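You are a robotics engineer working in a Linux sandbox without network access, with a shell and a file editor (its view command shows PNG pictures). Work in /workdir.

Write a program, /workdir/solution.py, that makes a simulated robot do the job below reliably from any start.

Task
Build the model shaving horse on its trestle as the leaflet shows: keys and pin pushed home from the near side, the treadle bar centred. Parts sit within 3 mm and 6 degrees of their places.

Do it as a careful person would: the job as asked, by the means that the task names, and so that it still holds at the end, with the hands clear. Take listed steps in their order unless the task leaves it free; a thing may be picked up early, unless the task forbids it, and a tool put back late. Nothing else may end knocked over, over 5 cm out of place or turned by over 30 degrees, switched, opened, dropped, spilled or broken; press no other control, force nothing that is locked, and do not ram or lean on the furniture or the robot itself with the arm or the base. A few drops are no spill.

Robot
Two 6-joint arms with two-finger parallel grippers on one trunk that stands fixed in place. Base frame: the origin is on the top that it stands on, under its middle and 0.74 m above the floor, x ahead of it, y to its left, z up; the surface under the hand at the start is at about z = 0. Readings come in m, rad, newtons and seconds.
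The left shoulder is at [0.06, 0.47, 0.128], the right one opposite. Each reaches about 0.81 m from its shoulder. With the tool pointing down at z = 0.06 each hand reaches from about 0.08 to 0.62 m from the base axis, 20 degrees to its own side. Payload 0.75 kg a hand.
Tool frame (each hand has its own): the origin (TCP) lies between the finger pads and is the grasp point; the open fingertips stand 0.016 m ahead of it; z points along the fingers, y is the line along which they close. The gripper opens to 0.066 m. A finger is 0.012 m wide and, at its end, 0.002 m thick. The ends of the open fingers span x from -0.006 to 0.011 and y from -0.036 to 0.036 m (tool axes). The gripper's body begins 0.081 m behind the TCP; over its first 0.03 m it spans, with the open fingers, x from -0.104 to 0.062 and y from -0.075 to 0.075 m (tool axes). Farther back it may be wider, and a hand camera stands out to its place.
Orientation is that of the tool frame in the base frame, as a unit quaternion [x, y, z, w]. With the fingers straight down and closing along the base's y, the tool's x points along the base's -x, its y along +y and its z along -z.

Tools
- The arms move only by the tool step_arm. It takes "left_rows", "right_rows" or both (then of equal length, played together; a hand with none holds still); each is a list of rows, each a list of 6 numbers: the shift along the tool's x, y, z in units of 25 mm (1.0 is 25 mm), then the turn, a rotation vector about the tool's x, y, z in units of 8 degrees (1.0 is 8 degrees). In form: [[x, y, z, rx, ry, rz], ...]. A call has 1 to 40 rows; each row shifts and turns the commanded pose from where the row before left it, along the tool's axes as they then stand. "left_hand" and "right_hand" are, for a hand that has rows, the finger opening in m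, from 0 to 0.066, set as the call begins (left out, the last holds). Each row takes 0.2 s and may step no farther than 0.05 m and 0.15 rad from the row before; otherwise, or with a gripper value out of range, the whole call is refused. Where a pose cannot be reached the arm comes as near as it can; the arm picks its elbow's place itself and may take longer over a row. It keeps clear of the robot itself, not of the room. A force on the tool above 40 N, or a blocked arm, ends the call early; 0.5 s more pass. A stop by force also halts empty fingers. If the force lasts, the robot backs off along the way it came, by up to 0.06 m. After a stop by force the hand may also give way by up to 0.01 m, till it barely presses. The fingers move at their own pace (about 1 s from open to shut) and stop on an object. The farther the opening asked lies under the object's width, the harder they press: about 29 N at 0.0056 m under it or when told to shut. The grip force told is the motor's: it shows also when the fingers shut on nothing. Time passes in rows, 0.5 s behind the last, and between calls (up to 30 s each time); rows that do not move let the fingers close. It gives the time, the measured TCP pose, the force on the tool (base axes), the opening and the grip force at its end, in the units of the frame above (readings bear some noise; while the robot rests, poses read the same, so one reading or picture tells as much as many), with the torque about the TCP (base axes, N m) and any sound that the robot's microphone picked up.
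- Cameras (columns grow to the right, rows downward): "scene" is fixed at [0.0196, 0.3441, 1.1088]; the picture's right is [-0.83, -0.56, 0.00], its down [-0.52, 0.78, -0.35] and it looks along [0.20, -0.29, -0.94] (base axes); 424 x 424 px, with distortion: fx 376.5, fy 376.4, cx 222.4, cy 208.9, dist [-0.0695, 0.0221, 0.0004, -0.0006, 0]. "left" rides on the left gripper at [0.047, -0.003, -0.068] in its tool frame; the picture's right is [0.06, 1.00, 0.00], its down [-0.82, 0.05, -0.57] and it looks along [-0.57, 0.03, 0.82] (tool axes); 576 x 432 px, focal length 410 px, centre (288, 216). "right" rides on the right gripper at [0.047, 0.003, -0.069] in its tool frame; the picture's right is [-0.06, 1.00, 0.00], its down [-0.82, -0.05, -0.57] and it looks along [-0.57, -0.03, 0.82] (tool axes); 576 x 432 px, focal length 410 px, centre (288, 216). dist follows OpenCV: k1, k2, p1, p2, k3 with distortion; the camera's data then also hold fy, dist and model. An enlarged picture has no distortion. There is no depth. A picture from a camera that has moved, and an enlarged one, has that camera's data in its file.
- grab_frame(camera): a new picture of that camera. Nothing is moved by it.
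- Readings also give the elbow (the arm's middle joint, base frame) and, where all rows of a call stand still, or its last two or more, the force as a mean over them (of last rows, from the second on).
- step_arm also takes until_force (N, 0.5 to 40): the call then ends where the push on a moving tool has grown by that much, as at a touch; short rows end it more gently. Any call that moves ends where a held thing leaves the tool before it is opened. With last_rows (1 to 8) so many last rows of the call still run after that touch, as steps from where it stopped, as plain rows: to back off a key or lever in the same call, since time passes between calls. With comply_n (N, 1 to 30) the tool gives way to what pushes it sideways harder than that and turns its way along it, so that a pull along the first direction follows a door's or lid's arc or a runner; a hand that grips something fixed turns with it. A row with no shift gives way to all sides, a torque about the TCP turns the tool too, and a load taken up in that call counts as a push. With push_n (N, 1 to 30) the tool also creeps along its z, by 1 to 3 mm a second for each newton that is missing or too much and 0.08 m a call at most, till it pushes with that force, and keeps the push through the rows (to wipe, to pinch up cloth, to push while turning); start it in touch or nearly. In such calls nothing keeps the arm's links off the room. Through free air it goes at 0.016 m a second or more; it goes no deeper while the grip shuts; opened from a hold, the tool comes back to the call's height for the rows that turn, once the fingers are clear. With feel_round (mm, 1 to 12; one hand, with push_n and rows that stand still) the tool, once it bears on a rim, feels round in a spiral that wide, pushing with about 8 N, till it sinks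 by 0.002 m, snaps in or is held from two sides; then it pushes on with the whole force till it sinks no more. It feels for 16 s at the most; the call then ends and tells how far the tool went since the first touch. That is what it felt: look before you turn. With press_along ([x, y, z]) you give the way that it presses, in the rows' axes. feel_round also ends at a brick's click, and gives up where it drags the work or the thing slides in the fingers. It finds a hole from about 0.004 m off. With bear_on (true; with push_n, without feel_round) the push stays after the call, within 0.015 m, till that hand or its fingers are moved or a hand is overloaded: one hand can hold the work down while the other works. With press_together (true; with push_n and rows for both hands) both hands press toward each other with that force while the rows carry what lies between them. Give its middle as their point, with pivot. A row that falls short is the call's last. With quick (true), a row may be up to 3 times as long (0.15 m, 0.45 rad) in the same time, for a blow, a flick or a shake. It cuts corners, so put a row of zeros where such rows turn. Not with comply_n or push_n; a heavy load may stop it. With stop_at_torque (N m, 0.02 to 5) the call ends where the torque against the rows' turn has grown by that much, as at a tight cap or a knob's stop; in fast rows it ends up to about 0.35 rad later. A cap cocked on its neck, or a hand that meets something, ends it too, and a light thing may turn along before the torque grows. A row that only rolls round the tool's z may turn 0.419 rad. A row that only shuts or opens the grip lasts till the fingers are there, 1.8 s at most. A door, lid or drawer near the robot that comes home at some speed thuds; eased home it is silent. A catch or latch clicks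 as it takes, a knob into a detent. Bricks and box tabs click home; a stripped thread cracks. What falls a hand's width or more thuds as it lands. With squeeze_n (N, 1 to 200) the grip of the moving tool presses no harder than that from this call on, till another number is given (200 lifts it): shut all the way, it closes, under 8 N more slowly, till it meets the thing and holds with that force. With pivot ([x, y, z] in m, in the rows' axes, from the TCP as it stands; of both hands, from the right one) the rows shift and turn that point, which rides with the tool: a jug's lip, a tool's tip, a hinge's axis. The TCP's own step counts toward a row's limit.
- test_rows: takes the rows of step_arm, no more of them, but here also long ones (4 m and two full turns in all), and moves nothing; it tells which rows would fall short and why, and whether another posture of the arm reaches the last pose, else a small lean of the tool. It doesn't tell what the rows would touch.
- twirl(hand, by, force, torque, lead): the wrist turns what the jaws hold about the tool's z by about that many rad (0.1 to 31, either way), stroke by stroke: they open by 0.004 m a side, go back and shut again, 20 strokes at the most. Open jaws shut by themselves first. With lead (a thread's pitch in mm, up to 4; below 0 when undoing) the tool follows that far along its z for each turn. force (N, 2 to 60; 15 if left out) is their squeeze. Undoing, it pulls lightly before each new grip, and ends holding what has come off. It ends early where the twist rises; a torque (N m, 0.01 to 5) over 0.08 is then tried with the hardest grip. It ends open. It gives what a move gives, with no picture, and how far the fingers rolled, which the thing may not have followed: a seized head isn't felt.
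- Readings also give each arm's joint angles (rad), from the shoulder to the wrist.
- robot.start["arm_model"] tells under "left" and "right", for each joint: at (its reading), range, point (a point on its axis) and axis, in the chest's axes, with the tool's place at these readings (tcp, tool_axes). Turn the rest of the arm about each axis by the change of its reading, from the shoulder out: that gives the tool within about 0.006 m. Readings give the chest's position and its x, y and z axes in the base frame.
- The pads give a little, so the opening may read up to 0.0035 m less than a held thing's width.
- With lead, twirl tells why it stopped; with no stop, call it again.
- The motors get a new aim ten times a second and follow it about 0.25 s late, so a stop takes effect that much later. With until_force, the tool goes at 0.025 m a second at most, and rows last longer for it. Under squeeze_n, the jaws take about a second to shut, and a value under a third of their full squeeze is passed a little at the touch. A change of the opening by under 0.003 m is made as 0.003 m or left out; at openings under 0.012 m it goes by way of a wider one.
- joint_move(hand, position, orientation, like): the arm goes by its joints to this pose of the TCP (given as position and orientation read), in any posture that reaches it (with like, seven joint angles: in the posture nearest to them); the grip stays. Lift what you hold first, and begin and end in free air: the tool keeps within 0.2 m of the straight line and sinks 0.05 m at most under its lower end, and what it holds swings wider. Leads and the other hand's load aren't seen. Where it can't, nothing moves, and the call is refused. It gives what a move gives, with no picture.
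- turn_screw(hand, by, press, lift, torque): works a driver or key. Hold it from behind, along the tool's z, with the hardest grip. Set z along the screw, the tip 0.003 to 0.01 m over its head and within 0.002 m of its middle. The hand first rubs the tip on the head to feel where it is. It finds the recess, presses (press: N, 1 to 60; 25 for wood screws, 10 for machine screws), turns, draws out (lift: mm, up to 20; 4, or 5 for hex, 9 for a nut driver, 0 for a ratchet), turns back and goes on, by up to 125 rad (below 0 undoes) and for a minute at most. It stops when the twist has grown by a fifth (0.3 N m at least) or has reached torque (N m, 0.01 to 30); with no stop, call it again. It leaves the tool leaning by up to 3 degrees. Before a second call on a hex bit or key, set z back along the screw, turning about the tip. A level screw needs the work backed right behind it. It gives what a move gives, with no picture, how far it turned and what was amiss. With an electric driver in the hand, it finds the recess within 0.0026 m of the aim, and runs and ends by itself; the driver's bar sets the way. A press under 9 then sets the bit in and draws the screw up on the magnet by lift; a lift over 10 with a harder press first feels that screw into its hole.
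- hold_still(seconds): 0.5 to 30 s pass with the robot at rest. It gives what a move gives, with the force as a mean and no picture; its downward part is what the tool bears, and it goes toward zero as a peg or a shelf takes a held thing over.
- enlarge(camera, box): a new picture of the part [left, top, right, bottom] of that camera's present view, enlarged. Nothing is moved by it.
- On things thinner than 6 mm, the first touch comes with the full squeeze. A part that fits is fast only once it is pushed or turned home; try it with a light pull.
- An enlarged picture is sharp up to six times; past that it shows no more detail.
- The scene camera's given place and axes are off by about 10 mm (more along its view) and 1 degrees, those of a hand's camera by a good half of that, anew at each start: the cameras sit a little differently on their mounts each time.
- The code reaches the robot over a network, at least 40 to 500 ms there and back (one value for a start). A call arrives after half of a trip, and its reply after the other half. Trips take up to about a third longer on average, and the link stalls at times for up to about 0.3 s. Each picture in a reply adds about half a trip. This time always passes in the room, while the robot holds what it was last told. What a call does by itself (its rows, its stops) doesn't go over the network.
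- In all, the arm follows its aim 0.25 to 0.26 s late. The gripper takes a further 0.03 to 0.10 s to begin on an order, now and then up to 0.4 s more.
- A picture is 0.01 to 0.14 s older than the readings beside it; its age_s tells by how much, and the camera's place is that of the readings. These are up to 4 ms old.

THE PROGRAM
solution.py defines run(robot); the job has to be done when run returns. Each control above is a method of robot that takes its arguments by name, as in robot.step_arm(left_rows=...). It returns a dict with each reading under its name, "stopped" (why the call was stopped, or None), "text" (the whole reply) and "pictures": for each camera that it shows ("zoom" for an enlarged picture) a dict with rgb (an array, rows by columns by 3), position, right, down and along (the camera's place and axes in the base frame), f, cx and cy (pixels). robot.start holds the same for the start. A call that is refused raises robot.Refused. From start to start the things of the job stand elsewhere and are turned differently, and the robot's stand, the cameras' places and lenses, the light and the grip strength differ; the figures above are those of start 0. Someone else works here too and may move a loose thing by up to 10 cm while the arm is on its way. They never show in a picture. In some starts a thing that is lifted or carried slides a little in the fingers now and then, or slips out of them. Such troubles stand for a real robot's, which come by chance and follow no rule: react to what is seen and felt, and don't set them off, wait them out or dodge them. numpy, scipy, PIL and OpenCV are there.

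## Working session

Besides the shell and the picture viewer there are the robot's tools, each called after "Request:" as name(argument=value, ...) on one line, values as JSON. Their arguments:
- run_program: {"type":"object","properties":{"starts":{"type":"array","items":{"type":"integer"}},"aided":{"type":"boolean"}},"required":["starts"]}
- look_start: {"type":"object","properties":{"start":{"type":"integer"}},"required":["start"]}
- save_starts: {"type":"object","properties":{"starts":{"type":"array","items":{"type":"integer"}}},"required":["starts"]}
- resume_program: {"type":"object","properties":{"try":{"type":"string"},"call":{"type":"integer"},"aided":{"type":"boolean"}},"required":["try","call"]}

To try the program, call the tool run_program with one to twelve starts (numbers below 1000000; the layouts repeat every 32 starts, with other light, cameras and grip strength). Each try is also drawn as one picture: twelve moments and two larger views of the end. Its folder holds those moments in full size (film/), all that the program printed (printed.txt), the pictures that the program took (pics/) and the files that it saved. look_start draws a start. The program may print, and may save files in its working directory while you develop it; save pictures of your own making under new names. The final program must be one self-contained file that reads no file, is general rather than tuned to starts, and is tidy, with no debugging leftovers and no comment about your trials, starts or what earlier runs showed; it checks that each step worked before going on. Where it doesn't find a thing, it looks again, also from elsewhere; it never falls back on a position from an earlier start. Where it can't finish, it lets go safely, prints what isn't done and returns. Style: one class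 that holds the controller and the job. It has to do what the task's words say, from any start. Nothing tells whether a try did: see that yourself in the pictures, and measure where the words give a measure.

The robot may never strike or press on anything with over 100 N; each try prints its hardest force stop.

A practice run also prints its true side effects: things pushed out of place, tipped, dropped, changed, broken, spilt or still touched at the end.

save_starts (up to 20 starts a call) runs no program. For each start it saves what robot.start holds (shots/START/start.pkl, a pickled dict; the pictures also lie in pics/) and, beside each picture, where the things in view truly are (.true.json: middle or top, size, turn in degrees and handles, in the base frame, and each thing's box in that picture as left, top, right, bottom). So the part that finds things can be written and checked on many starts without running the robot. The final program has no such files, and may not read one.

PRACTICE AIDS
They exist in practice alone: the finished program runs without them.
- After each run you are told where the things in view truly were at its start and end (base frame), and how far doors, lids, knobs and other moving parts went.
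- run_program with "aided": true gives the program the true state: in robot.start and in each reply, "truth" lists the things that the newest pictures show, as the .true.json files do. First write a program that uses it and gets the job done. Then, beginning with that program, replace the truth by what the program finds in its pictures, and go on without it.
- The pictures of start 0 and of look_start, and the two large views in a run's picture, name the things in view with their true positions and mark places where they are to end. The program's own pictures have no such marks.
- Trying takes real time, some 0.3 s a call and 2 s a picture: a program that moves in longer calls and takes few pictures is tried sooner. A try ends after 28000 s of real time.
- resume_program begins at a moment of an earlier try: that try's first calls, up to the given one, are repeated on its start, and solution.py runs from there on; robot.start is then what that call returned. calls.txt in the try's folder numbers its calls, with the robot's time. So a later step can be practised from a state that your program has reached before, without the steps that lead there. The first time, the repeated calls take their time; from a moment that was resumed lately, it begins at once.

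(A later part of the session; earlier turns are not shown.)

```bash
cd /workdir && W=200 ./lg 052_start367 0 960 'find|plan|locate|pick' | head -120
```

```text
92 find_walls [75.4 64.6] 
93 find bridge:loose@[24.5 37. 0.2] (48s)
93 find slotted block:loose@[46.3 37.2 -0.1] (19s)
93 find pin rest:loose@[37.1 -31.2 0.1] (18s)
93 find lever:loose@[46.1 31.1 0.7] (21s)
93 find seat:loose@[27.1 -50.9 0.] (19s)
93 find head:loose@[48.1 -3.1 -0.] (29s)
93 find pad:loose@[56. 16.8 -0.1] (8s)
93 find riser:loose@[38.3 28.2 0.] (32s)
93 find riser:loose@[61.5 39.5 -0.1] (19s)
93 find treadle bar:loose@[37.2 -26.9 1.6] (40s)
93 find pin:loose@[36.9 -22.7 1.8] (23s)
93 find key:loose@[26.9 -38. 0.5] (39s)
93 find key:loose@[47.4 -20.3 0.5] (28s)
93 find key:loose@[37.1 -35.4 1.6] (24s)
94 plan riser:loose@[38.3 28.2 0.] L cost 0.5 at [0. 0. 78.] z [0.1 0.1 -1.] w 14 side 1 end 0 
94 plan riser:loose@[61.5 39.5 -0.1] L cost 0.4 at [0. 0. 78.] z [0.1 -0.1 -1.] w 14 side 1 end 0 
99 locate #1 sh 0.83 there m 176 d [-0.3 0.1 0.][0. 0.1 -0.4] arm [0.3 -0.1 -1.][-0. -0.2 0.] 
99 locate #2 sh 0.84 there m 188 d [-0.3 0. 0.][0. 0.1 -0.3] arm [0.3 -0. -1.][-0.1 -0.2 0.] 
102 plan riser:loose@[61.4 39.5 -0.1] L cost 0.4 at [0. 0. 78.] z [0.1 -0.1 -1.] w 14 side 1 end 0 
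102 > pick L riser:loose@[61.4 39.5 -0.1]
106 locate #4 sh 0.86 there m 163 d [-0.5 0. 0.][0. -0. -0.] arm [0.5 -0. -1.5][-0.1 -0. 0.] 
110 locate #5 sh 0.83 there m 156 d [0.2 0.2 0.][0.1 -0. -0.1] arm [-0. -0. -0.1][-0. 0. 0.] 
117 < pick (10s)
153 find_depth #13 sh 0.64 [170. 183.] depth 0.7 
159 locate #14 sh 0.79 there m 157 d [0.1 -0.5 0.][0.1 0.1 0.3] arm [-0.2 0.6 -1.][-0.3 -0.2 0.] 
159 locate #15 sh 0.85 there m 174 d [-0. -0.4 0.][0.1 0.1 0.3] arm [-0. 0.5 -1.1][-0.2 -0.1 0.] 
162 plan riser:loose@[38.3 28.2 0.] L cost 0.6 at [0. 0. 78.] z [0. 0. -1.] w 14 side 1 end 0 
162 > pick L riser:loose@[38.3 28.2 0.]
167 locate #17 sh 0.83 there m 147 d [-0.5 -0.1 0.][0. -0. 0.1] arm [0.6 0.2 -0.8][-0.1 0.1 -0.] 
171 locate #18 sh 0.78 there m 134 d [-0.1 0.5 -0.][0.1 -0.1 -0.3] arm [0. -0. 0.][-0. 0. 0.] 
180 < pick (14s)
216 find_depth #26 sh 0.69 [163. 210.] depth 0.5 
222 locate #27 sh 0.94 there m 264 d [-0.1 -0.2 0.][0.1 0. 0.1] arm [0. 0.3 -1.5][-0.2 0. 0.] 
222 locate #28 sh 0.80 there m 178 d [-0. 0.8 0.][-0.2 -0. -0.3] arm [0. -0.9 -0.][0.4 0.1 -0.1] 
222 plan bridge:loose@[24.5 37. 0.2] L cost 1.8 at [-42.3 0. 16.5] z [0. 0.4 -0.9] w 44 side 1 end 0 
222 > pick L bridge:loose@[24.5 37. 0.2]
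226 locate #29 sh 0.86 there m 136 d [0.4 -0.3 0.][-0. 0.2 -0.1] arm [-0.5 0.3 -0.6][0.1 -0.7 -0.] 
230 locate #30 sh 0.88 there m 141 d [0.2 0.1 -0.][0. 0. 0.1] arm [-0. -0. 0.1][-0. -0. -0.] 
239 < pick (12s)
284 find_depth #39 sh 0.82 [158. 273.] depth 3.8 
285 plan key:loose@[26.9 -38. 0.5] R cost 6.1 at [0. -23.7 12.9] z [0. -0. -1.] w 8 relay 
285 plan key:loose@[47.4 -20.3 0.5] R cost 6.0 at [0. -23.7 12.9] z [0. -0. -1.] w 8 relay 
285 plan key:loose@[37.1 -35.4 1.6] R cost 6.4 at [0. -25.4 12.6] z [0.2 -0. -1.] w 8 relay 
290 locate #40 sh 0.81 there m 74 d [-0.2 -0. -0.][0. -0.1 -0.1] arm [0.2 0. 0.5][-0. 0.2 0.] 
290 locate #41 sh 0.42 there m 19 d [-0.3 -0.1 0.][-0. 0. -0.2] arm [0.3 0.1 -0.1][0. -0.1 0.] 
290 plan key:loose@[47.4 -20.3 0.5] R cost 6.1 at [0. -23.7 12.9] z [0. -0. -1.] w 8 relay 
290 > pick R key:loose@[47.4 -20.3 0.5]
294 locate #42 sh 0.82 there m 68 d [0. -0.3 -0.][0.1 -0.1 -0.2] arm [-0. 0.3 0.5][-0.3 0.3 0.] 
298 locate #43 sh 0.78 there m 64 d [-0.1 0.3 0.][0.1 -0.1 -0.1] arm [0. -0. -0.][-0. 0. -0.] 
305 < pick (10s)
319 plan key:loose@[26.9 -38. 0.5] R cost 6.1 at [0. -23.7 12.9] z [0. -0. -1.] w 8 relay (9s)
319 plan key:loose@[22.2 -4.1 0.5] L cost 2.1 at [0. -23.7 12.9] z [-0. -0. -1.] w 8 side 1 end 0 
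319 plan key:loose@[37.1 -35.4 1.6] R cost 6.4 at [0. -25.4 12.6] z [0.2 -0. -1.] w 8 relay 
322 locate #46 sh 0.86 there m 80 d [0. 0.2 -0.][0.1 0. -0.2] arm [-0. -0.2 0.2][-0.3 -0.1 0.] 
322 locate #47 sh 0.53 there m 29 d [0.3 -0.3 0.1][0.1 -0.1 3.6] arm [-0.3 0.3 -3.2][-0.7 0.6 -0.4] 
322 plan key:loose@[22.2 -4.1 0.5] L cost 2.1 at [0. -23.7 12.9] z [-0. -0. -1.] w 8 side 1 end 0 
322 > pick L key:loose@[22.2 -4.1 0.5]
328 locate #48 sh 0.84 there m 67 d [-0.2 -0. -0.][-0.1 -0. 0.3] arm [0.2 0. 0.3][0.4 0.1 -0.] 
334 locate #49 sh 0.74 there m 49 d [-0.1 -0. 0.1][0. 0.1 0.] arm [0. 0. -0.3][0. -0. -0.] 
341 < pick (15s)
384 find_depth #57 sh 0.88 [54. 91.] depth 2.5 
390 find_depth #58 sh 0.77 [52.] depth 2.6 
394 find_depth #59 sh 0.80 [68.] depth 2.7 
403 find_depth #60 sh 0.82 [55.] depth 0.1 
404 plan key:loose@[26.9 -38. 0.5] R cost 6.2 at [0. -23.7 12.9] z [0. -0. -1.] w 8 relay 
404 plan key:loose@[37.1 -35.4 1.6] R cost 6.4 at [0. -23.7 12.9] z [0. -0. -1.] w 8 relay 
409 locate #61 sh 0.92 there m 93 d [-0.3 0. 0.][0. -0. 0.2] arm [0.3 -0. -1.4][-0.1 0.2 -0.] 
409 locate #62 sh 0.55 there m 29 d [0.3 0.6 -0.1][0.1 -0. -7.6] arm [-0.3 -0.6 1.9][-0.5 -0.1 0.8] 
409 plan key:loose@[26.9 -38. 0.5] R cost 6.1 at [0. -23.7 12.9] z [0. -0. -1.] w 8 relay (8s)
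409 > pick R key:loose@[26.9 -38. 0.5]
413 locate #63 sh 0.92 there m 86 d [0.2 0.4 0.][-0.1 -0.1 -0.1] arm [-0.2 -0.4 -0.9][0.4 0.3 -0.] 
417 locate #64 sh 0.80 there m 67 d [-0.2 0.1 -0.][-0. -0.1 0.1] arm [0. -0. 0.1][0. 0. -0.] 
424 < pick (10s)
436 plan key:loose@[22.7 -4.5 0.5] L cost 2.3 at [0. -23.7 12.9] z [-0. 0. -1.] w 8 side 1 end 0 
436 plan key:loose@[37.1 -35.4 1.6] R cost 6.5 at [0. -25.4 12.6] z [0.2 -0. -1.] w 8 relay (8s)
439 locate #65 sh 0.90 there m 85 d [-0.1 -0.5 0.][0.1 -0. 0.2] arm [0.1 0.5 -0.3][-0.3 0. -0.] 
439 locate #66 sh 0.48 there m 25 d [0.2 0.1 -0.][-0. 0. 0.2] arm [-0.2 -0.1 0.6][0. 0. -0.] 
439 plan key:loose@[22.7 -4.5 0.5] L cost 2.3 at [0. -23.7 12.9] z [-0. 0. -1.] w 8 side 1 end 0 
439 > pick L key:loose@[22.7 -4.5 0.5]
446 locate #67 sh 0.92 there m 81 d [-0.1 0.3 -0.][0.1 0.1 0.4] arm [0.1 -0.3 0.][-0.3 -0.3 -0.] 
450 locate #68 sh 0.78 there m 62 d [0.2 -0.8 -0.1][0.1 0. 0.3] arm [-0. 0. 0.2][-0. -0. -0.] 
457 < pick (13s)
501 find_depth #77 sh 0.84 [62. 87.] depth 1.8 
507 find_depth #78 sh 0.73 [64.] depth 1.9 
511 find_depth #79 sh 0.81 [79.] depth 1.9 
518 find_depth #80 sh 0.77 [61.] depth 0.5 
522 locate #81 sh 0.85 there m 146 d [-0.1 0.1 0.][0.1 0.1 1.3] arm [-0.1 0. -1.8][-0.2 -0.1 -0.1] 
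522 locate #82 sh 0.85 there m 140 d [0.2 0.1 0.][0.1 0. 1.] arm [-0.2 0. -1.1][-0.1 0.1 -0.1] 
525 plan lever:loose@[46.1 31.1 0.7] L cost 0.9 at [0. 0. 172.] z [-0. -0.5 -0.9] w 14 side 1 end 0 
525 > pick L lever:loose@[46.1 31.1 0.7]
529 locate #84 sh 0.80 there m 82 d [-0.4 0.8 0.1][0. -0.1 -0.5] arm [0.5 -0.7 -2.7][-0.2 0.1 0.1] 
533 locate #85 sh 0.73 there m 56 d [-0.3 -1.1 0.3][-0.3 0.1 -0.8] arm [0. 0. -0.6][0.1 -0. 0.] 
542 < pick (12s)
606 find_depth #99 sh 0.68 [146. 0.] depth 24.5 
607 plan_onward lever:started@[34.5 5.7 4.3] L cost 0.4 at [0. 0. 172.] z [0. -0.2 -1.] w 14 side 1 end 0 
607 > pick L lever:started@[34.5 5.7 4.3]
612 find_depth #100 sh 0.65 [68.] depth -1.3 
616 find_depth #101 sh 0.72 [138.] depth -1.2 
622 < pick (18s)
638 find_depth #105 sh 0.75 [99. 56.] depth 0.1 
645 locate #106 sh 0.79 there m 80 d [0.6 -0.1 0.][-0. 0.1 -0.1] arm [-0.6 0.1 -0.7][0.1 -0.3 0.1] 
645 locate #107 sh 0.49 there m 29 d [0.3 0.1 -0.][-0. 0.1 0.1] arm [-0.3 -0.1 1.3][0.1 -0.3 0.] 
645 plan pin:loose@[36.9 -22.7 1.8] R cost 7.2 at [0. -40.3 7.9] z [0.8 -0. -0.6] w 14 relay (10s)
645 > pick R pin:loose@[36.9 -22.7 1.8]
649 locate #108 sh 0.71 there False m 39 d [-2.3 0.5 0.][0. 0.1 -0.4] arm [2.3 -0.5 -0.3][-0.1 -0.4 -0.] 
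649 < pick False 
659 find_trestle #109 sh 0.80 [34.5 2.4] -89.4 (10s)
666 find pin:loose@[37. -22.8 1.8] 
669 locate #110 sh 0.78 there m 79 d [-0.1 0.1 0.][-0. 0.1 0.4] arm [0.1 -0.1 -0.7][0. -0.4 -0.1] 
669 locate #111 sh 0.52 there m 32 d [-0.5 0.3 -0.][-0. 0. 0.4] arm [0.5 -0.3 1.][0. -0.4 -0.1] 
669 plan pin:loose@[37. -22.7 1.8] R cost 7.2 at [0. -40.3 7.9] z [0.8 -0. -0.6] w 14 relay (7s)
669 > pick R pin:loose@[37. -22.7 1.8]
674 locate #112 sh 0.67 there False m 34 d [-2.4 0.7 -0.][0. 0. -0.5] arm [2.4 -0.7 0.][-0.1 -0.3 -0.] 
674 < pick False 
684 find_trestle #113 sh 0.80 [34.5 2.4] -89.4 (11s)
691 find pin:loose@[36.9 -22.7 1.8] 
694 locate #114 sh 0.78 there m 79 d [0.2 -0.1 0.][-0. 0.1 0.6] arm [-0.2 0.1 -0.8][0.1 -0.3 -0.] 
694 locate #115 sh 0.51 there False m 30 d [0.5 -0.1 -0.][-0. 0. 0.7] arm [-0.5 0.1 0.2][0. 0.1 -0.] 
694 plan pin:loose@[37. -22.7 1.8] R cost 7.2 at [0. -40.3 7.9] z [0.8 -0. -0.6] w 14 relay (10s)
```

```bash
cd /workdir && W=200 ./lg 052_start367 640 960 | head -80; ls runs | grep -E 'start(15|47|79|111|143|175|207|239|271|303|335|367|399)$'; cat ov; cat pic
```

```text
645 locate #106 sh 0.79 there m 80 d [0.6 -0.1 0.][-0. 0.1 -0.1] arm [-0.6 0.1 -0.7][0.1 -0.3 0.1] 
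645 locate #107 sh 0.49 there m 29 d [0.3 0.1 -0.][-0. 0.1 0.1] arm [-0.3 -0.1 1.3][0.1 -0.3 0.] 
645 < inspect (8s)
645 plan pin:loose@[36.9 -22.7 1.8] R cost 7.2 at [0. -40.3 7.9] z [0.8 -0. -0.6] w 14 relay (10s)
645 > pick R pin:loose@[36.9 -22.7 1.8]
649 locate #108 sh 0.71 there False m 39 d [-2.3 0.5 0.][0. 0.1 -0.4] arm [2.3 -0.5 -0.3][-0.1 -0.4 -0.] 
649 < pick False 
659 find_trestle #109 sh 0.80 [34.5 2.4] -89.4 (10s)
660 === checkpoint 660 pin
660 > search pin:lost@[36.9 -22.7 1.8]
666 find pin:loose@[37. -22.8 1.8] 
666 < search (10s)
666 > inspect pin:loose@[37. -22.8 1.8]
669 locate #110 sh 0.78 there m 79 d [-0.1 0.1 0.][-0. 0.1 0.4] arm [0.1 -0.1 -0.7][0. -0.4 -0.1] 
669 locate #111 sh 0.52 there m 32 d [-0.5 0.3 -0.][-0. 0. 0.4] arm [0.5 -0.3 1.][0. -0.4 -0.1] 
669 < inspect 
669 plan pin:loose@[37. -22.7 1.8] R cost 7.2 at [0. -40.3 7.9] z [0.8 -0. -0.6] w 14 relay (7s)
669 > pick R pin:loose@[37. -22.7 1.8]
674 locate #112 sh 0.67 there False m 34 d [-2.4 0.7 -0.][0. 0. -0.5] arm [2.4 -0.7 0.][-0.1 -0.3 -0.] 
674 < pick False 
684 find_trestle #113 sh 0.80 [34.5 2.4] -89.4 (11s)
685 === checkpoint 685 pin
685 > search pin:lost@[37. -22.7 1.8]
691 find pin:loose@[36.9 -22.7 1.8] 
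691 < search (9s)
691 > inspect pin:loose@[36.9 -22.7 1.8]
694 locate #114 sh 0.78 there m 79 d [0.2 -0.1 0.][-0. 0.1 0.6] arm [-0.2 0.1 -0.8][0.1 -0.3 -0.] 
694 locate #115 sh 0.51 there False m 30 d [0.5 -0.1 -0.][-0. 0. 0.7] arm [-0.5 0.1 0.2][0. 0.1 -0.] 
694 < inspect 
694 plan pin:loose@[37. -22.7 1.8] R cost 7.2 at [0. -40.3 7.9] z [0.8 -0. -0.6] w 14 relay (10s)
694 > pick R pin:loose@[37. -22.7 1.8]
699 locate #116 sh 0.71 there False m 38 d [-2.5 0.6 -0.][0. 0. -0.4] arm [2.5 -0.6 0.2][-0.1 -0.3 -0.] 
699 < pick False 
709 find_trestle #117 sh 0.80 [34.5 2.4] -89.5 (11s)
710 === checkpoint 710 pin
710 > search pin:lost@[37. -22.7 1.8]
716 find pin:loose@[36.9 -22.7 1.8] 
716 < search (9s)
716 > inspect pin:loose@[36.9 -22.7 1.8]
719 locate #118 sh 0.77 there m 75 d [0.4 0.1 0.][-0. 0.1 0.4] arm [-0.4 -0.1 -0.1][0. -0.3 -0.] 
719 locate #119 sh 0.51 there m 31 d [-0.1 0.1 -0.][-0. 0. 0.5] arm [0.1 -0.1 0.8][0. -0.2 -0.1] 
719 < inspect 
719 plan pin:loose@[37. -22.7 1.8] R cost 7.3 at [0. -40.3 7.9] z [0.8 -0. -0.6] w 14 relay (8s)
719 > pick R pin:loose@[37. -22.7 1.8]
724 locate #120 sh 0.64 there False m 32 d [-1.9 0.4 0.][0. 0.2 -0.2] arm [1.9 -0.4 -0.2][-0. -0.7 -0.] 
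724 < pick False 
734 find_trestle #121 sh 0.80 [34.5 2.4] -89.4 (10s)
735 === checkpoint 735 pin
735 > search pin:lost@[37. -22.7 1.8]
741 find pin:loose@[37. -22.7 1.8] 
741 < search (10s)
741 > inspect pin:loose@[37. -22.7 1.8]
744 locate #122 sh 0.74 there m 71 d [0.3 -0. 0.][-0. 0.1 0.6] arm [-0.3 0. -0.4][0.1 -0.4 -0.] 
744 locate #123 sh 0.50 there False m 29 d [0.5 -0. -0.][0. 0. 0.6] arm [-0.5 0. 0.5][0. 0. -0.] 
744 < inspect 
744 plan pin:loose@[37. -22.7 1.8] R cost 7.2 at [0. -40.3 7.9] z [0.8 -0. -0.6] w 14 relay (8s)
744 > pick R pin:loose@[37. -22.7 1.8]
748 locate #124 sh 0.66 there False m 33 d [-2.2 0.5 0.][0. 0.1 -0.4] arm [2.2 -0.5 -0.1][-0.1 -0.6 -0.] 
748 < pick False 
758 find_trestle #125 sh 0.80 [34.5 2.4] -89.5 (10s)
759 === checkpoint 759 pin
759 > search pin:lost@[37. -22.7 1.8]
765 find pin:loose@[36.9 -22.7 1.8] 
765 < search 
765 > inspect pin:loose@[36.9 -22.7 1.8]
768 locate #126 sh 0.78 there m 78 d [0.6 -0.2 0.][-0. 0.1 0.6] arm [-0.6 0.2 -0.3][0.1 -0.4 0.] 
768 locate #127 sh 0.49 there False m 29 d [0.7 -0.2 -0.][0. 0. 0.7] arm [-0.7 0.2 0.6][0.1 0.1 0.] 
768 < inspect 
768 plan pin:loose@[36.9 -22.7 1.8] R cost 7.2 at [0. -40.3 7.9] z [0.8 -0. -0.6] w 14 relay (11s)
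768 > pick R pin:loose@[36.9 -22.7 1.8]
772 locate #128 sh 0.65 there False m 33 d [-1.9 0.4 0.][0. 0.1 -0.4] arm [1.9 -0.4 -0.2][-0. -0.6 -0.] 
772 < pick False 
782 find_trestle #129 sh 0.80 [34.5 2.4] -89.5 (10s)
783 === checkpoint 783 pin
783 > search pin:lost@[36.9 -22.7 1.8]
789 find pin:loose@[36.9 -22.7 1.8] 
789 < search (9s)
789 > inspect pin:loose@[36.9 -22.7 1.8]
792 locate #130 sh 0.77 there m 77 d [0.5 -0.2 0.][-0. 0.1 0.8] arm [-0.5 0.2 -0.7][0.1 -0.3 -0.] 
792 locate #131 sh 0.51 there m 31 d [0.2 0. -0.][0. 0. 0.9] arm [-0.2 -0. 1.4][0.1 -0.3 -0.1] 
036_start143
042_start239
052_start367
#!/bin/bash
# ov run cols n1 n2 ... -> /tmp/m.png
cd /workdir; python3 - "$@" <<'P'
import sys,glob,cv2,numpy as np
run,cols=sys.argv[1],int(sys.argv[2]); ims=[]
for n in sys.argv[3:]:
    side=n[-1] if n[-1] in 'ab' else ''; n=n.rstrip('ab')
    i=cv2.imread(glob.glob(f'runs/{run}*/ov/{int(n):03d}_*')[0])
    if side: i=i[:,:576] if side=='a' else i[:,576:]
    i=np.ascontiguousarray(i); cv2.putText(i,n,(3,16),0,0.55,(0,255,255),2); ims.append(i)
w=max(i.shape[1] for i in ims); h=max(i.shape[0] for i in ims)
W=np.zeros((h*((len(ims)+cols-1)//cols),w*cols,3),np.uint8)
for k,i in enumerate(ims): W[k//cols*h:k//cols*h+i.shape[0],k%cols*w:k%cols*w+i.shape[1]]=i
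cv2.imwrite('/tmp/m.png',W)
P
#!/usr/bin/env python3
"""pic RUN cols call...: pictures taken at these calls"""
import sys,glob,os,cv2,numpy as np
d=glob.glob(f'/workdir/runs/{sys.argv[1]}*')[0]; cols=int(sys.argv[2])
calls=[int(l.split()[0]) for l in open(d+'/calls.txt') if l[0].isdigit() and l.split()[3] in('grab_frame','enlarge')]
fs=sorted((f for f in glob.glob(d+'/pics/*.png') if not os.path.basename(f).startswith('000_')),key=lambda f:int(os.path.basename(f).split('_')[0]))
ims=[]
for n in map(int,sys.argv[3:]):
    k=min(range(len(calls)),key=lambda k:abs(calls[k]-n)); im=cv2.resize(cv2.imread(fs[k]),(480,360)); cv2.putText(im,str(calls[k]),(3,15),0,.5,(0,255,255)); ims.append(im); print(fs[k])
while len(ims)%cols: ims.append(ims[0]*0)
cv2.imwrite('/tmp/m.png',np.vstack([np.hstack(ims[i:i+cols]) for i in range(0,len(ims),cols)]))
```

```bash
cd /workdir && cat src/g_survey.py
```

```text
    # ------------------------------------------------------------ getting to know the arms and the room

    def find_mount(self, arm, views):
        """Measure where a camera sits by the open fingers, which stay put in its pictures and never show the table."""
        mean = np.mean([each.tone for each in views], 0)
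        view, model = changed(views[0], tone=mean, frame=arm.mount, blockers=[], balls=None), fingers(WIDE_OPEN)
        gains = 0.5 - np.max([stuff_shares(each, arm.table)['table'] for each in views], 0)
        shift = breed(lambda shift: gains[sketch(view, model, pose(shift)) > 0].sum(),
                      self.random.normal(0, 7 * MM, (200, 3)), [3 * MM] * 3, self.random)
        loose = changed(lens_freedom(view, 5 * MM, 0.6 * DEG), amounts=np.r_[shift / (5 * MM), 0, 0, 0])
        arm.mount = inverse(best_fit([view], [body(model, np.eye(4), loose)]).frames[0]) @ arm.mount

    @staticmethod
    def sight_trestle(view, frame, count):
        """Measure where a view's camera is with regard to the trestle, which is near a pose; tells how well."""
        loose = lens_freedom(view, 10 * MM, 2.5 * DEG)
        result = best_fit([view], [body(TRESTLE.model, frame, loose)], count=count)
        seen = inverse(result.frames[0]) @ view.frame
        covariance = loose.basis @ inverse(result.information) @ loose.basis.T
        covariance += np.diag([0.7 * MM] * 3 + [0.2 * DEG] * 3) ** 2
        return Record(view=view, camera=seen, hits=result.hits.sum(), share=result.shares[0],
                      weights=np.linalg.cholesky(inverse(covariance)).T)

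    def calibrate(self, sightings):
        """Fit both arms' small errors, and the trestle's place, to where the cameras were seen to be."""
        spreads = np.repeat([3 * MM, 1.5 * DEG, 1.5 * DEG, 1.5 * DEG, 3 * MM, 2 * DEG], 3)
        start = self.trestle.frame

        def misses(values):
            self.trestle.frame = nudged(start, np.array([*values[:2] * 0.05, 0, 0, 0, values[2] * 0.2]))
            parts = [values]
            for arm, errors in zip(self.arms, values[3:].reshape(2, -1) * spreads):
                arm.chain = changed(arm.drawn, base=nudged(arm.drawn.base, errors[:6]), offsets=errors[6:12],
                                    flange=nudged(at(x=3.3), errors[12:]))
                own = [each for each in sightings if each.view.arm is arm]
                if own:
                    cameras = tool_at(arm.chain, np.array([each.view.joints for each in own])) @ arm.mount
                    twists = twist_between(cameras, self.trestle.frame @ np.array([each.camera for each in own]))
                    parts += [each.weights @ twist for each, twist in zip(own, twists)]
            return np.concatenate(parts)

        return misses(least_squares(misses, np.zeros(39), loss='soft_l1', f_scale=2, max_nfev=30).x)[39:]

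    def find_walls(self, views):
        """Take the walls to stand where the table is last seen."""
        for view in views:
            ground = ground_points(view)
            on_table = ~grown(stuff_shares(view, view.arm.table)['table'] < 0.8, 4)
            ground = ground[grown(on_table, 4) & (length(ground - view.frame[:3, 3], axis=2) < 0.65)]
            if len(ground) > 1000:
                self.walls = np.maximum(self.walls, np.percentile(ground[:, :2], 99.9, axis=0))

    def solids(self, without=()):
        """The models and poses of the things that stand about or are held."""
        loads = [(arm.load, self.tool(arm) @ arm.grip) for arm in self.arms if arm.load]
        return ([(thing.kind.model, thing.frame) for thing in self.standing(without)]
                + [(thing.kind.model, frame) for thing, frame in loads if not any(thing is each for each in without)])

    def resting_poses(self, kind, point, odd=False):
        """The ways, odd ones too if wished, in which a thing can rest at a point, on the table or on a holder."""
        heights = [0.0]
        for holder in self.standing():
            beyond = np.abs(place(inverse(holder.frame), point)) - holder.kind.model.corners.max(0)
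            if kind.name in holder.kind.holds and beyond[:2].max() < 10 * MM:
                heights = holder.kind.floors
        return [shifted(rest, np.r_[point[:2], height])
                for height in heights for rest in kind.rests + odd * kind.odd_rests]

    def likelihood(self, kind, frame):
        """How likely a pose is: not at all inside a fixture, and less if the pin rest's rails run through the thing."""
        rails = [box(*ends, holder.frame) for holder in self.standing() if holder.kind is PIN_REST
                 for ends in PIN_REST.model.bounds if kind.name in PIN_REST.holds]
        axis = place(frame, np.outer(np.linspace(-1, 1, 60) * kind.model.corners[:, 1].max(), Y))
        clear = box_distances(self.fixtures(), place(frame, kind.model.middle)) > 0
        return clear * (1.0 if box_distances(rails, axis).min() > -1.5 * MM else 0.7)

    def clearest(self, thing, views, frame, count):
        """The numbers of the views that show most of a thing at a pose."""
        others = self.solids([thing])
        sizes = [len(visible_edges(view, thing.kind.model, frame, others).points) for view in views]
        return [k for k in np.argsort(sizes)[::-1][:count] if sizes[k] >= 0.4 * max(sizes)]

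    def identify(self, thing, views, frame):
        """Fit a thing, and the poses of it that look alike, to some views."""
        model, others = thing.kind.model, self.solids([thing])
        best = None
        for tilt, count in ((2 * DEG, 1), (15 * DEG, 3)):
            for start in look_alikes(thing.kind, frame):
                views = [changed(view, freedoms=[lens_freedom(view, 1 * MM, 0.15 * DEG)]) for view in views]
                loose = resting_freedom(model, start, 3 * MM, 4 * DEG, 1 * MM + 0.5 * tilt * model.radius, tilt)
                result = best_fit(views, [body(model, start, loose)], others, count=count)
                if best is None or result.merit > best.merit * (1 + tilt):
                    best = result
            if best.shares[0] > 0.62 or not thing.kind.grips:
                break
        return best

    def signs(self, views, thing, without=()):
        """The evidence for a thing in views, where nothing else that is known, but for some things, is in the way."""
        limits = np.array([NEAR_RIGHT_CORNER, self.walls + (9 if thing.kind is LEAFLET else -2 * MM)])
        return [evidence(view, thing.kind.model, self.solids([thing, *without]), limits) for view in views]

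    def find_leaflet(self, views):
        frame = cover_colour(views, self.signs(views, self.things[1]), LEAFLET.model, self.random)
        frame = frame if frame[0, 1] > 0 else frame @ HALF_TURN
        loose = resting_freedom(LEAFLET.model, frame, 6 * MM, 1.5 * DEG)
        self.things[1].frame = best_fit(views, [body(LEAFLET.model, frame, loose)], self.solids()).frames[0]

    def learn_arms(self, views, close_views):
        """Calibrate both arms against the trestle, which is known only roughly; tells whether that worked."""
        ways = look_alikes(TRESTLE, self.trestle.frame)
        trials = [[self.sight_trestle(view, frame, 5) for view in close_views] for frame in ways]
        best = np.argmax([sum(each.hits * each.share ** 2 for each in trial) for trial in trials])
        self.trestle.frame, sightings = ways[best], trials[best]
        for count in (3, 1, 0):
            sightings = [each for each in sightings if each.share > 0.7 and each.hits > 150]
            while sightings:
                misses = length(self.calibrate(sightings).reshape(-1, 6), axis=1)
                if misses.max() < 5:
                    break
                del sightings[misses.argmax()]
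            if count:
                sightings = [self.sight_trestle(self.placed(view), self.trestle.frame, count)
                             for view in views + close_views]
        return all(sum(each.view.arm is arm for each in sightings) >= 4 for arm in self.arms)

    def find(self, thing, views, lenient=False):
        """Search views for a thing whose place is not known; tells whether it was found.

        Slender things are borne out less well than bulky ones, and places that have proved wrong count for less.
        """
        kind, guesses = thing.kind, []
        signs = self.signs(views, thing)
        if kind is LEVER:
            guesses += [(1.0, holder.frame @ at(x, 0, 8))
                        for holder in self.standing() if holder.kind is BLOCK for x in (-60, 60)]
        for view, sign in zip(views, signs):
            for point in patches_of(view, sign, kind) if view.frame[2, 2] < -0.85 else ():
                guesses += [best_outline(view, sign, kind.model, frame, kind.model.radius)
                            for frame in self.resting_poses(kind, point, lenient)]
        best, tried = 0.2 if lenient or kind.name in SLENDER else 0.42, []
        guesses = [(score * self.likelihood(kind, frame), score, frame) for score, frame in guesses]
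        for rank, score, frame in sorted(guesses, key=lambda guess: -guess[0]):
            if rank < 0.1 or len(tried) == 6 or any(gap_between(frame, other)[0] < 5 * MM for other in tried):
                continue
            tried.append(frame)
            chosen = self.clearest(thing, views, frame, 3)
            result = self.identify(thing, [views[k] for k in chosen], frame)
            colour = agreement([(views[k], signs[k]) for k in chosen], kind.model, result.frames[0])
            merit = result.shares[0] * (score + colour) / 2 * self.likelihood(kind, result.frames[0])
            merit *= 0.7 ** sum(gap_between(result.frames[0], wrong)[0] < 25 * MM for wrong in thing.not_at)
            if merit > best:
                best, thing.frame = merit, result.frames[0]
        return thing.frame is not None

    def survey(self, arm, places):
        """Views straight down on some places of the table."""
        return [self.look(arm) for x, y in places if self.watch(arm, np.array([x, y, 0]), 80 * DEG, 0.42)]

    def tour(self, scatter=0.0):
        """Views of the whole table."""
        views = []
        for arm in self.arms:
            places = np.multiply(SURVEY_PLACES, [1, -arm.side])
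            views += self.survey(arm, places + self.random.normal(0, scatter, places.shape))
            self.park(arm)
        return views

    def explore(self):
        """Get to know the cameras, the arms, the room and the kit; tells whether the trestle was found."""
        for arm in self.arms:
            self.park(arm)
        for attempt in range(3):
            views = self.tour(0.03 * attempt)
            for arm in self.arms:
                own = [view for view in views if view.arm is arm]
                arm.table = table_colour(own)
                self.find_mount(arm, own)
            views = [self.placed(view) for view in views]
            self.trestle.frame = cover_colour(views, self.signs(views, self.trestle), TRESTLE.model, self.random)
            close_views = []
            for arm in self.arms:
                for dip, distance, swing, roll, aside in TRESTLE_VIEWS:
                    point = place(self.trestle.frame, TRESTLE.model.middle) - arm.side * aside * Y
                    if self.watch(arm, point, dip * DEG, distance, [swing * DEG], roll * DEG):
                        close_views.append(self.look(arm))
                self.park(arm)
            if self.learn_arms(views, close_views):
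                views = [self.placed(view) for view in views + close_views]
                self.find_walls(views)
                self.find_leaflet(views)
                self.find_kit(views)
                return True
        return False

    def find_kit(self, views):
        """Find the parts and their holders in views, and in some more if any are missed."""
        if not all([self.find(thing, views) for thing in self.things[2:]]):
            views = views + self.tour(0.05)
            for thing in self.things[2:]:
                if thing.frame is None:
                    self.find(thing, views)
        self.unexplored = []

    def find_trestle(self):
        """Measure anew where the trestle stands, with all that is on it; tells whether it was recognised."""
        before, riders = self.trestle.frame, [thing for thing in self.things if thing.state in ('built', 'started')]
        views = []
        for arm in self.arms:
            self.park(self.other(arm))
            if not arm.load and self.watch(arm, place(before, TRESTLE.model.middle), 60 * DEG, 0.42):
                views.append(self.look(arm))
        for attempt in range(2 * bool(views)):
            start = before
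            if attempt:
                start = cover_colour(views, self.signs(views, self.trestle, riders), TRESTLE.model, self.random)
            start = start if start[:3, 0] @ before[:3, 0] > 0 else start @ HALF_TURN
            loose = resting_freedom(TRESTLE.model, start, 10 * MM, 3 * DEG)
            bodies = [body(thing.kind.model, start @ inverse(before) @ thing.frame, loose) for thing in self.built]
            result = best_fit([self.unsure(view, 0.6) for view in views], bodies, self.solids(riders), count=5)
            if result.share > 0.58:
                for thing in riders:
                    thing.frame = result.frames[0] @ inverse(before) @ thing.frame
                return True
        return False

    def nearest_arm(self, point):
        return self.arms[int(point[1] < 0)]

    def search(self, thing):
        """Look for a thing round where it was, and then all over the table; tells whether it was found."""
        last, thing.frame, thing.state = thing.frame, None, 'loose'
        if last is not None:
            arm = self.nearest_arm(last[:3, 3])
            self.park(self.other(arm))
            if self.find(thing, self.survey(arm, last[:2, 3] + [[0, 0.04], [0, -0.04]])):
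                return True
            self.park(arm)
        return self.find(thing, self.tour(0.03)) or self.find(thing, self.tour(0.06), True)

    def locate_alikes(self, thing, view, frame):
        """The fits of a part near a pose, and near one that looks alike, to a view; the better one first."""
        results = [self.locate(thing, view, each) for each in look_alikes(thing.kind, frame)]
        return sorted(results, key=lambda each: -each.merit)

    def inspect(self, thing):
        """Measure a loose part from close by and see which way round it is; tells whether it is still there."""
        kind = thing.kind
        middle = place(thing.frame, kind.model.middle)
        arm = self.nearest_arm(middle)
        self.park(self.other(arm))
        if not self.watch(arm, middle, 65 * DEG, 0.2 + kind.model.radius, subject=thing):
            return True
        view = self.look(arm, middle, 1.3 * kind.model.radius + 20 * MM)
        results = self.locate_alikes(thing, view, thing.frame)
        if results[0].share < 0.65 and len(kind.rests) > 1:
            sign = self.signs([view], thing)[0]
            others = [self.locate_alikes(thing, view, best_outline(view, sign, kind.model, rest, 8 * MM)[1])
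                      for rest in self.resting_poses(kind, middle)]
            results = max([results, *others], key=lambda each: each[0].there * each[0].merit
                          * self.likelihood(kind, each[0].frames[0]) * (1 + 0.15 * (each is results)))
        if not results[0].there:
            thing.not_at.append(thing.frame)
            return False
        thing.frame = results[0].frames[0]
        if kind.mark and (kind is not KEY or results[1].merit > 0.7 * results[0].merit):
            self.read_mark(arm, thing)
        return True

    def read_mark(self, arm, thing):
        """See which way round a part is: a key by its taper, a tenon by the side on which its hole is countersunk."""
        kind, mark = thing.kind, at(*thing.kind.mark[0])
        point, axis = (thing.frame @ mark)[:3, 3], thing.frame[:3, :3] @ kind.mark[1]
        swing = np.arctan2(axis[1], axis[0]) - self.heading(arm, point)
        dip = (30 if abs(axis[2]) < 0.7 else 70) * DEG
        if not self.watch(arm, point, dip, 0.19, [swing, swing + np.pi], subject=thing):
            return
        view, frames = self.look(arm, point, 30 * MM), look_alikes(kind, thing.frame)
        results = [best_fit([view], [body(kind.model, frame, freedom(point, 3 * MM, 1.5 * DEG))], self.solids([thing]))
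                   for frame in frames]
        best = np.argmax([result.merit for result in results])
        if kind is not KEY:
            facing = int(place(inverse(frames[0]), view.frame[:3, 3])[1] > 0)
            face = results[best].frames[0] @ mark @ at(y=-7 if best == facing else 7)
            best = facing if mouth_excess(view, face) > 1.7 * MM else 1 - facing
        thing.frame = frames[best]
```

```bash
cd /workdir && ./ov 052_start367 3 106 107 108 112 116 120; cat src/i_measure.py | sed -n 1,120p
```

```text
    # ------------------------------------------------------------ measuring hands and parts against the model

    @staticmethod
    def unsure(view, scale=1.0):
        """A view whose camera may be off by as much as its arm may."""
        doubt = view.doubt * scale
        return changed(view, freedoms=[freedom(view.tool[:3, 3], 3 * MM * doubt, 1 * DEG * doubt)])

    @staticmethod
    def adopt(view):
        """Fix an arm by how far its camera was found to be off."""
        view.arm.fix, view.arm.doubt = moved(view.fix, *view.freedoms), TRACKED

    def grip_freedom(self, arm, slide, tilt):
        """How a held part may be off: slid and turned between the pads, and tilted against them."""
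        tool = self.tool(arm)
        return freedom(tool[:3, 3], MM * np.array([2 * slide, 0.6 * tilt, 2 * slide]),
                       DEG * np.array([tilt, 2.5 * slide, tilt]), tool[:3, :3])

    def locate(self, thing, view, frame):
        """Fit a resting part near a pose to a view; the result also holds that view and tells if the part is there."""
        model, view = thing.kind.model, self.unsure(view)
        tilt = min(np.abs(frame[2, :3] - rest[2, :3]).max() for rest in thing.kind.rests)
        level = tilt < 0.06 or len(thing.kind.same) > 2
        rest = resting_freedom(model, frame, 3 * MM, 3 * DEG, 0.5 * MM, (0.5 if level else 3) * DEG)
        result = best_fit([view], [body(model, frame, rest)], self.solids([thing]))
        fitted = changed(view, frame=moved(view.frame, *view.freedoms))
        colour = agreement([(fitted, self.signs([fitted], thing)[0])], model, result.frames[0])
        return changed(result, view=view, there=result.share > 0.4 and colour > 0.25 - 6 * max(result.share - 0.6, 0))

    def fit_grip(self, arm, view):
        """How a part lies in a hand by that hand's own view, and by which share it is matched better than it was."""
        others, best = self.solids([arm.load]), None
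        down = view.tool[:3, :3] @ (-view.tool[2, :3] * (X + Z))

        def held(slide, tilt, sunk=0):
            frame = shifted(view.tool @ arm.grip, sunk * MM * down)
            return [body(arm.load.kind.model, frame, self.grip_freedom(arm, slide, tilt))]

        for slide, count, sunk in ((1, 2, 0), (4, 6, 0), (3, 4, 15), (3, 4, 30)):
            result = best_fit([view], held(slide, 0.8, sunk), others, count=count)
            if best is None or (result.merit > 1.05 * best.merit
                                and (not sunk or result.share > best.share + sunk / 200)):
                best = result
            if best.share >= arm.grip_share:
                break
        arm.grip_share = min(0.9 * best.share, 0.7)
        return inverse(view.tool) @ best.frames[0], best.share - fit([view], held(0.05, 0.05), others, spread=0.9).share

    def assembly(self, scale, pushed):
        """Bodies for the trestle, which may have moved or been pushed across, and the built parts with their play."""
        frame = self.trestle.frame
        shift = [scale * MM, (4 if pushed else scale) * MM, 0]
        slide = freedom(place(frame, TRESTLE.model.middle), shift, Z * 0.3 * DEG * scale, frame[:3, :3])
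        bodies = {0: body(TRESTLE.model, frame, slide)}
        for number, step in enumerate(LEAFLET_STEPS, 1):
            if number not in self.missing():
                part, parent = self.parts[number], bodies[step.on]
                frame = parent.frame @ step.seat @ step.kind.same[part.stroke.home]
                last = parent.frame @ inverse(self.parts[step.on].frame) @ part.frame
                play = freedom((frame @ step.pivot)[:3, 3], step.play[:3], step.play[3:], parent.frame[:3, :3])
                twist = twist_between(frame @ step.pivot, last @ step.pivot)
                play.amounts = np.clip(np.linalg.pinv(play.basis) @ twist, -3, 3)
                bodies[number] = body(step.kind.model, frame, *parent.freedoms, play)
        return list(bodies.values())

    @staticmethod
    def fit_cameras(views, bodies, others):
        """Fit the cameras of views, one after the other, to what is built; gives the views that recognise it."""
        known = []
        for view in views:
            if best_fit([*known, view], bodies, others, freedoms_of([view, *bodies])).hits[-1].sum() > 25:
                known.append(view)
        return known

    def fit_load(self, arm, views, bodies):
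        """Fit the part that an arm holds, as it lay in the hand or as it may have slipped, along with all else.

        The result also tells the least share of the part that any view bears out.
        """
        thing, own, results = arm.load, views[0], []
        slipped, gain = self.fit_grip(arm, own)
        views = [changed(view, creep=view.blockers[HANDS.index(arm.name)][1] @ inverse(own.tool)) for view in views]
        free, others = freedoms_of([*views, *bodies]), self.solids([*self.built, thing])
        start = np.concatenate([each.amounts for each in free])
        for scale, count in ((0.6 if thing.depth > thing.stroke.step.gate - 10 * MM else 0.3, 4), (2, 8)):
            for grip in [arm.grip, slipped][:1 + (gain > 0.1)]:
                slip = self.grip_freedom(arm, scale, scale)
                load = body(thing.kind.model, own.tool @ grip, *own.freedoms, slip, held=True)
                set_amounts(free, start)
                best_fit(views, [*bodies, load], others, load.freedoms, count)
                result = fit(views, [*bodies, load], others, [*free, slip])
                results.append(changed(result, least=np.min((result.hits[:, -1] + 8) / (result.totals[:, -1] + 8)),
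                                       merit=result.merit * (1 - 0.02 * scale)))
            best = max(results, key=lambda result: result.merit)
            if best.least > 0.58:
                break
        set_amounts(free, best.amounts)
        return best

    def measure(self, thing, views):
        """Fit the arms, what is built and a part that is held or in its hole to views; tells if all was recognised.

        If the part is held, the first view is from the hand that holds it.
        """
        arm, step, held = views[0].arm, thing.stroke.step, int(thing.state == 'held')
        pushed = held and step.level and thing.depth < step.gate + 2 * HOVER and views[1].doubt == TRACKED
        bodies, others = self.assembly(max(view.doubt for view in views), pushed), self.solids(self.built)
        views = [self.unsure(view) for view in views]
        views = views[:held] + self.fit_cameras(views[held:], bodies, others)
        if len(views) == held:
            return False
        result = self.fit_load(arm, views, bodies) if held else fit(views, bodies, others)
        if result.share < (0.52 if held else 0.4) or (held and (result.least < 0.3 or result.shares[-1] < 0.4)):
            return False
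        for view in views:
            self.adopt(view)
        for each, frame in zip(self.built, result.frames):
            each.frame = frame
```

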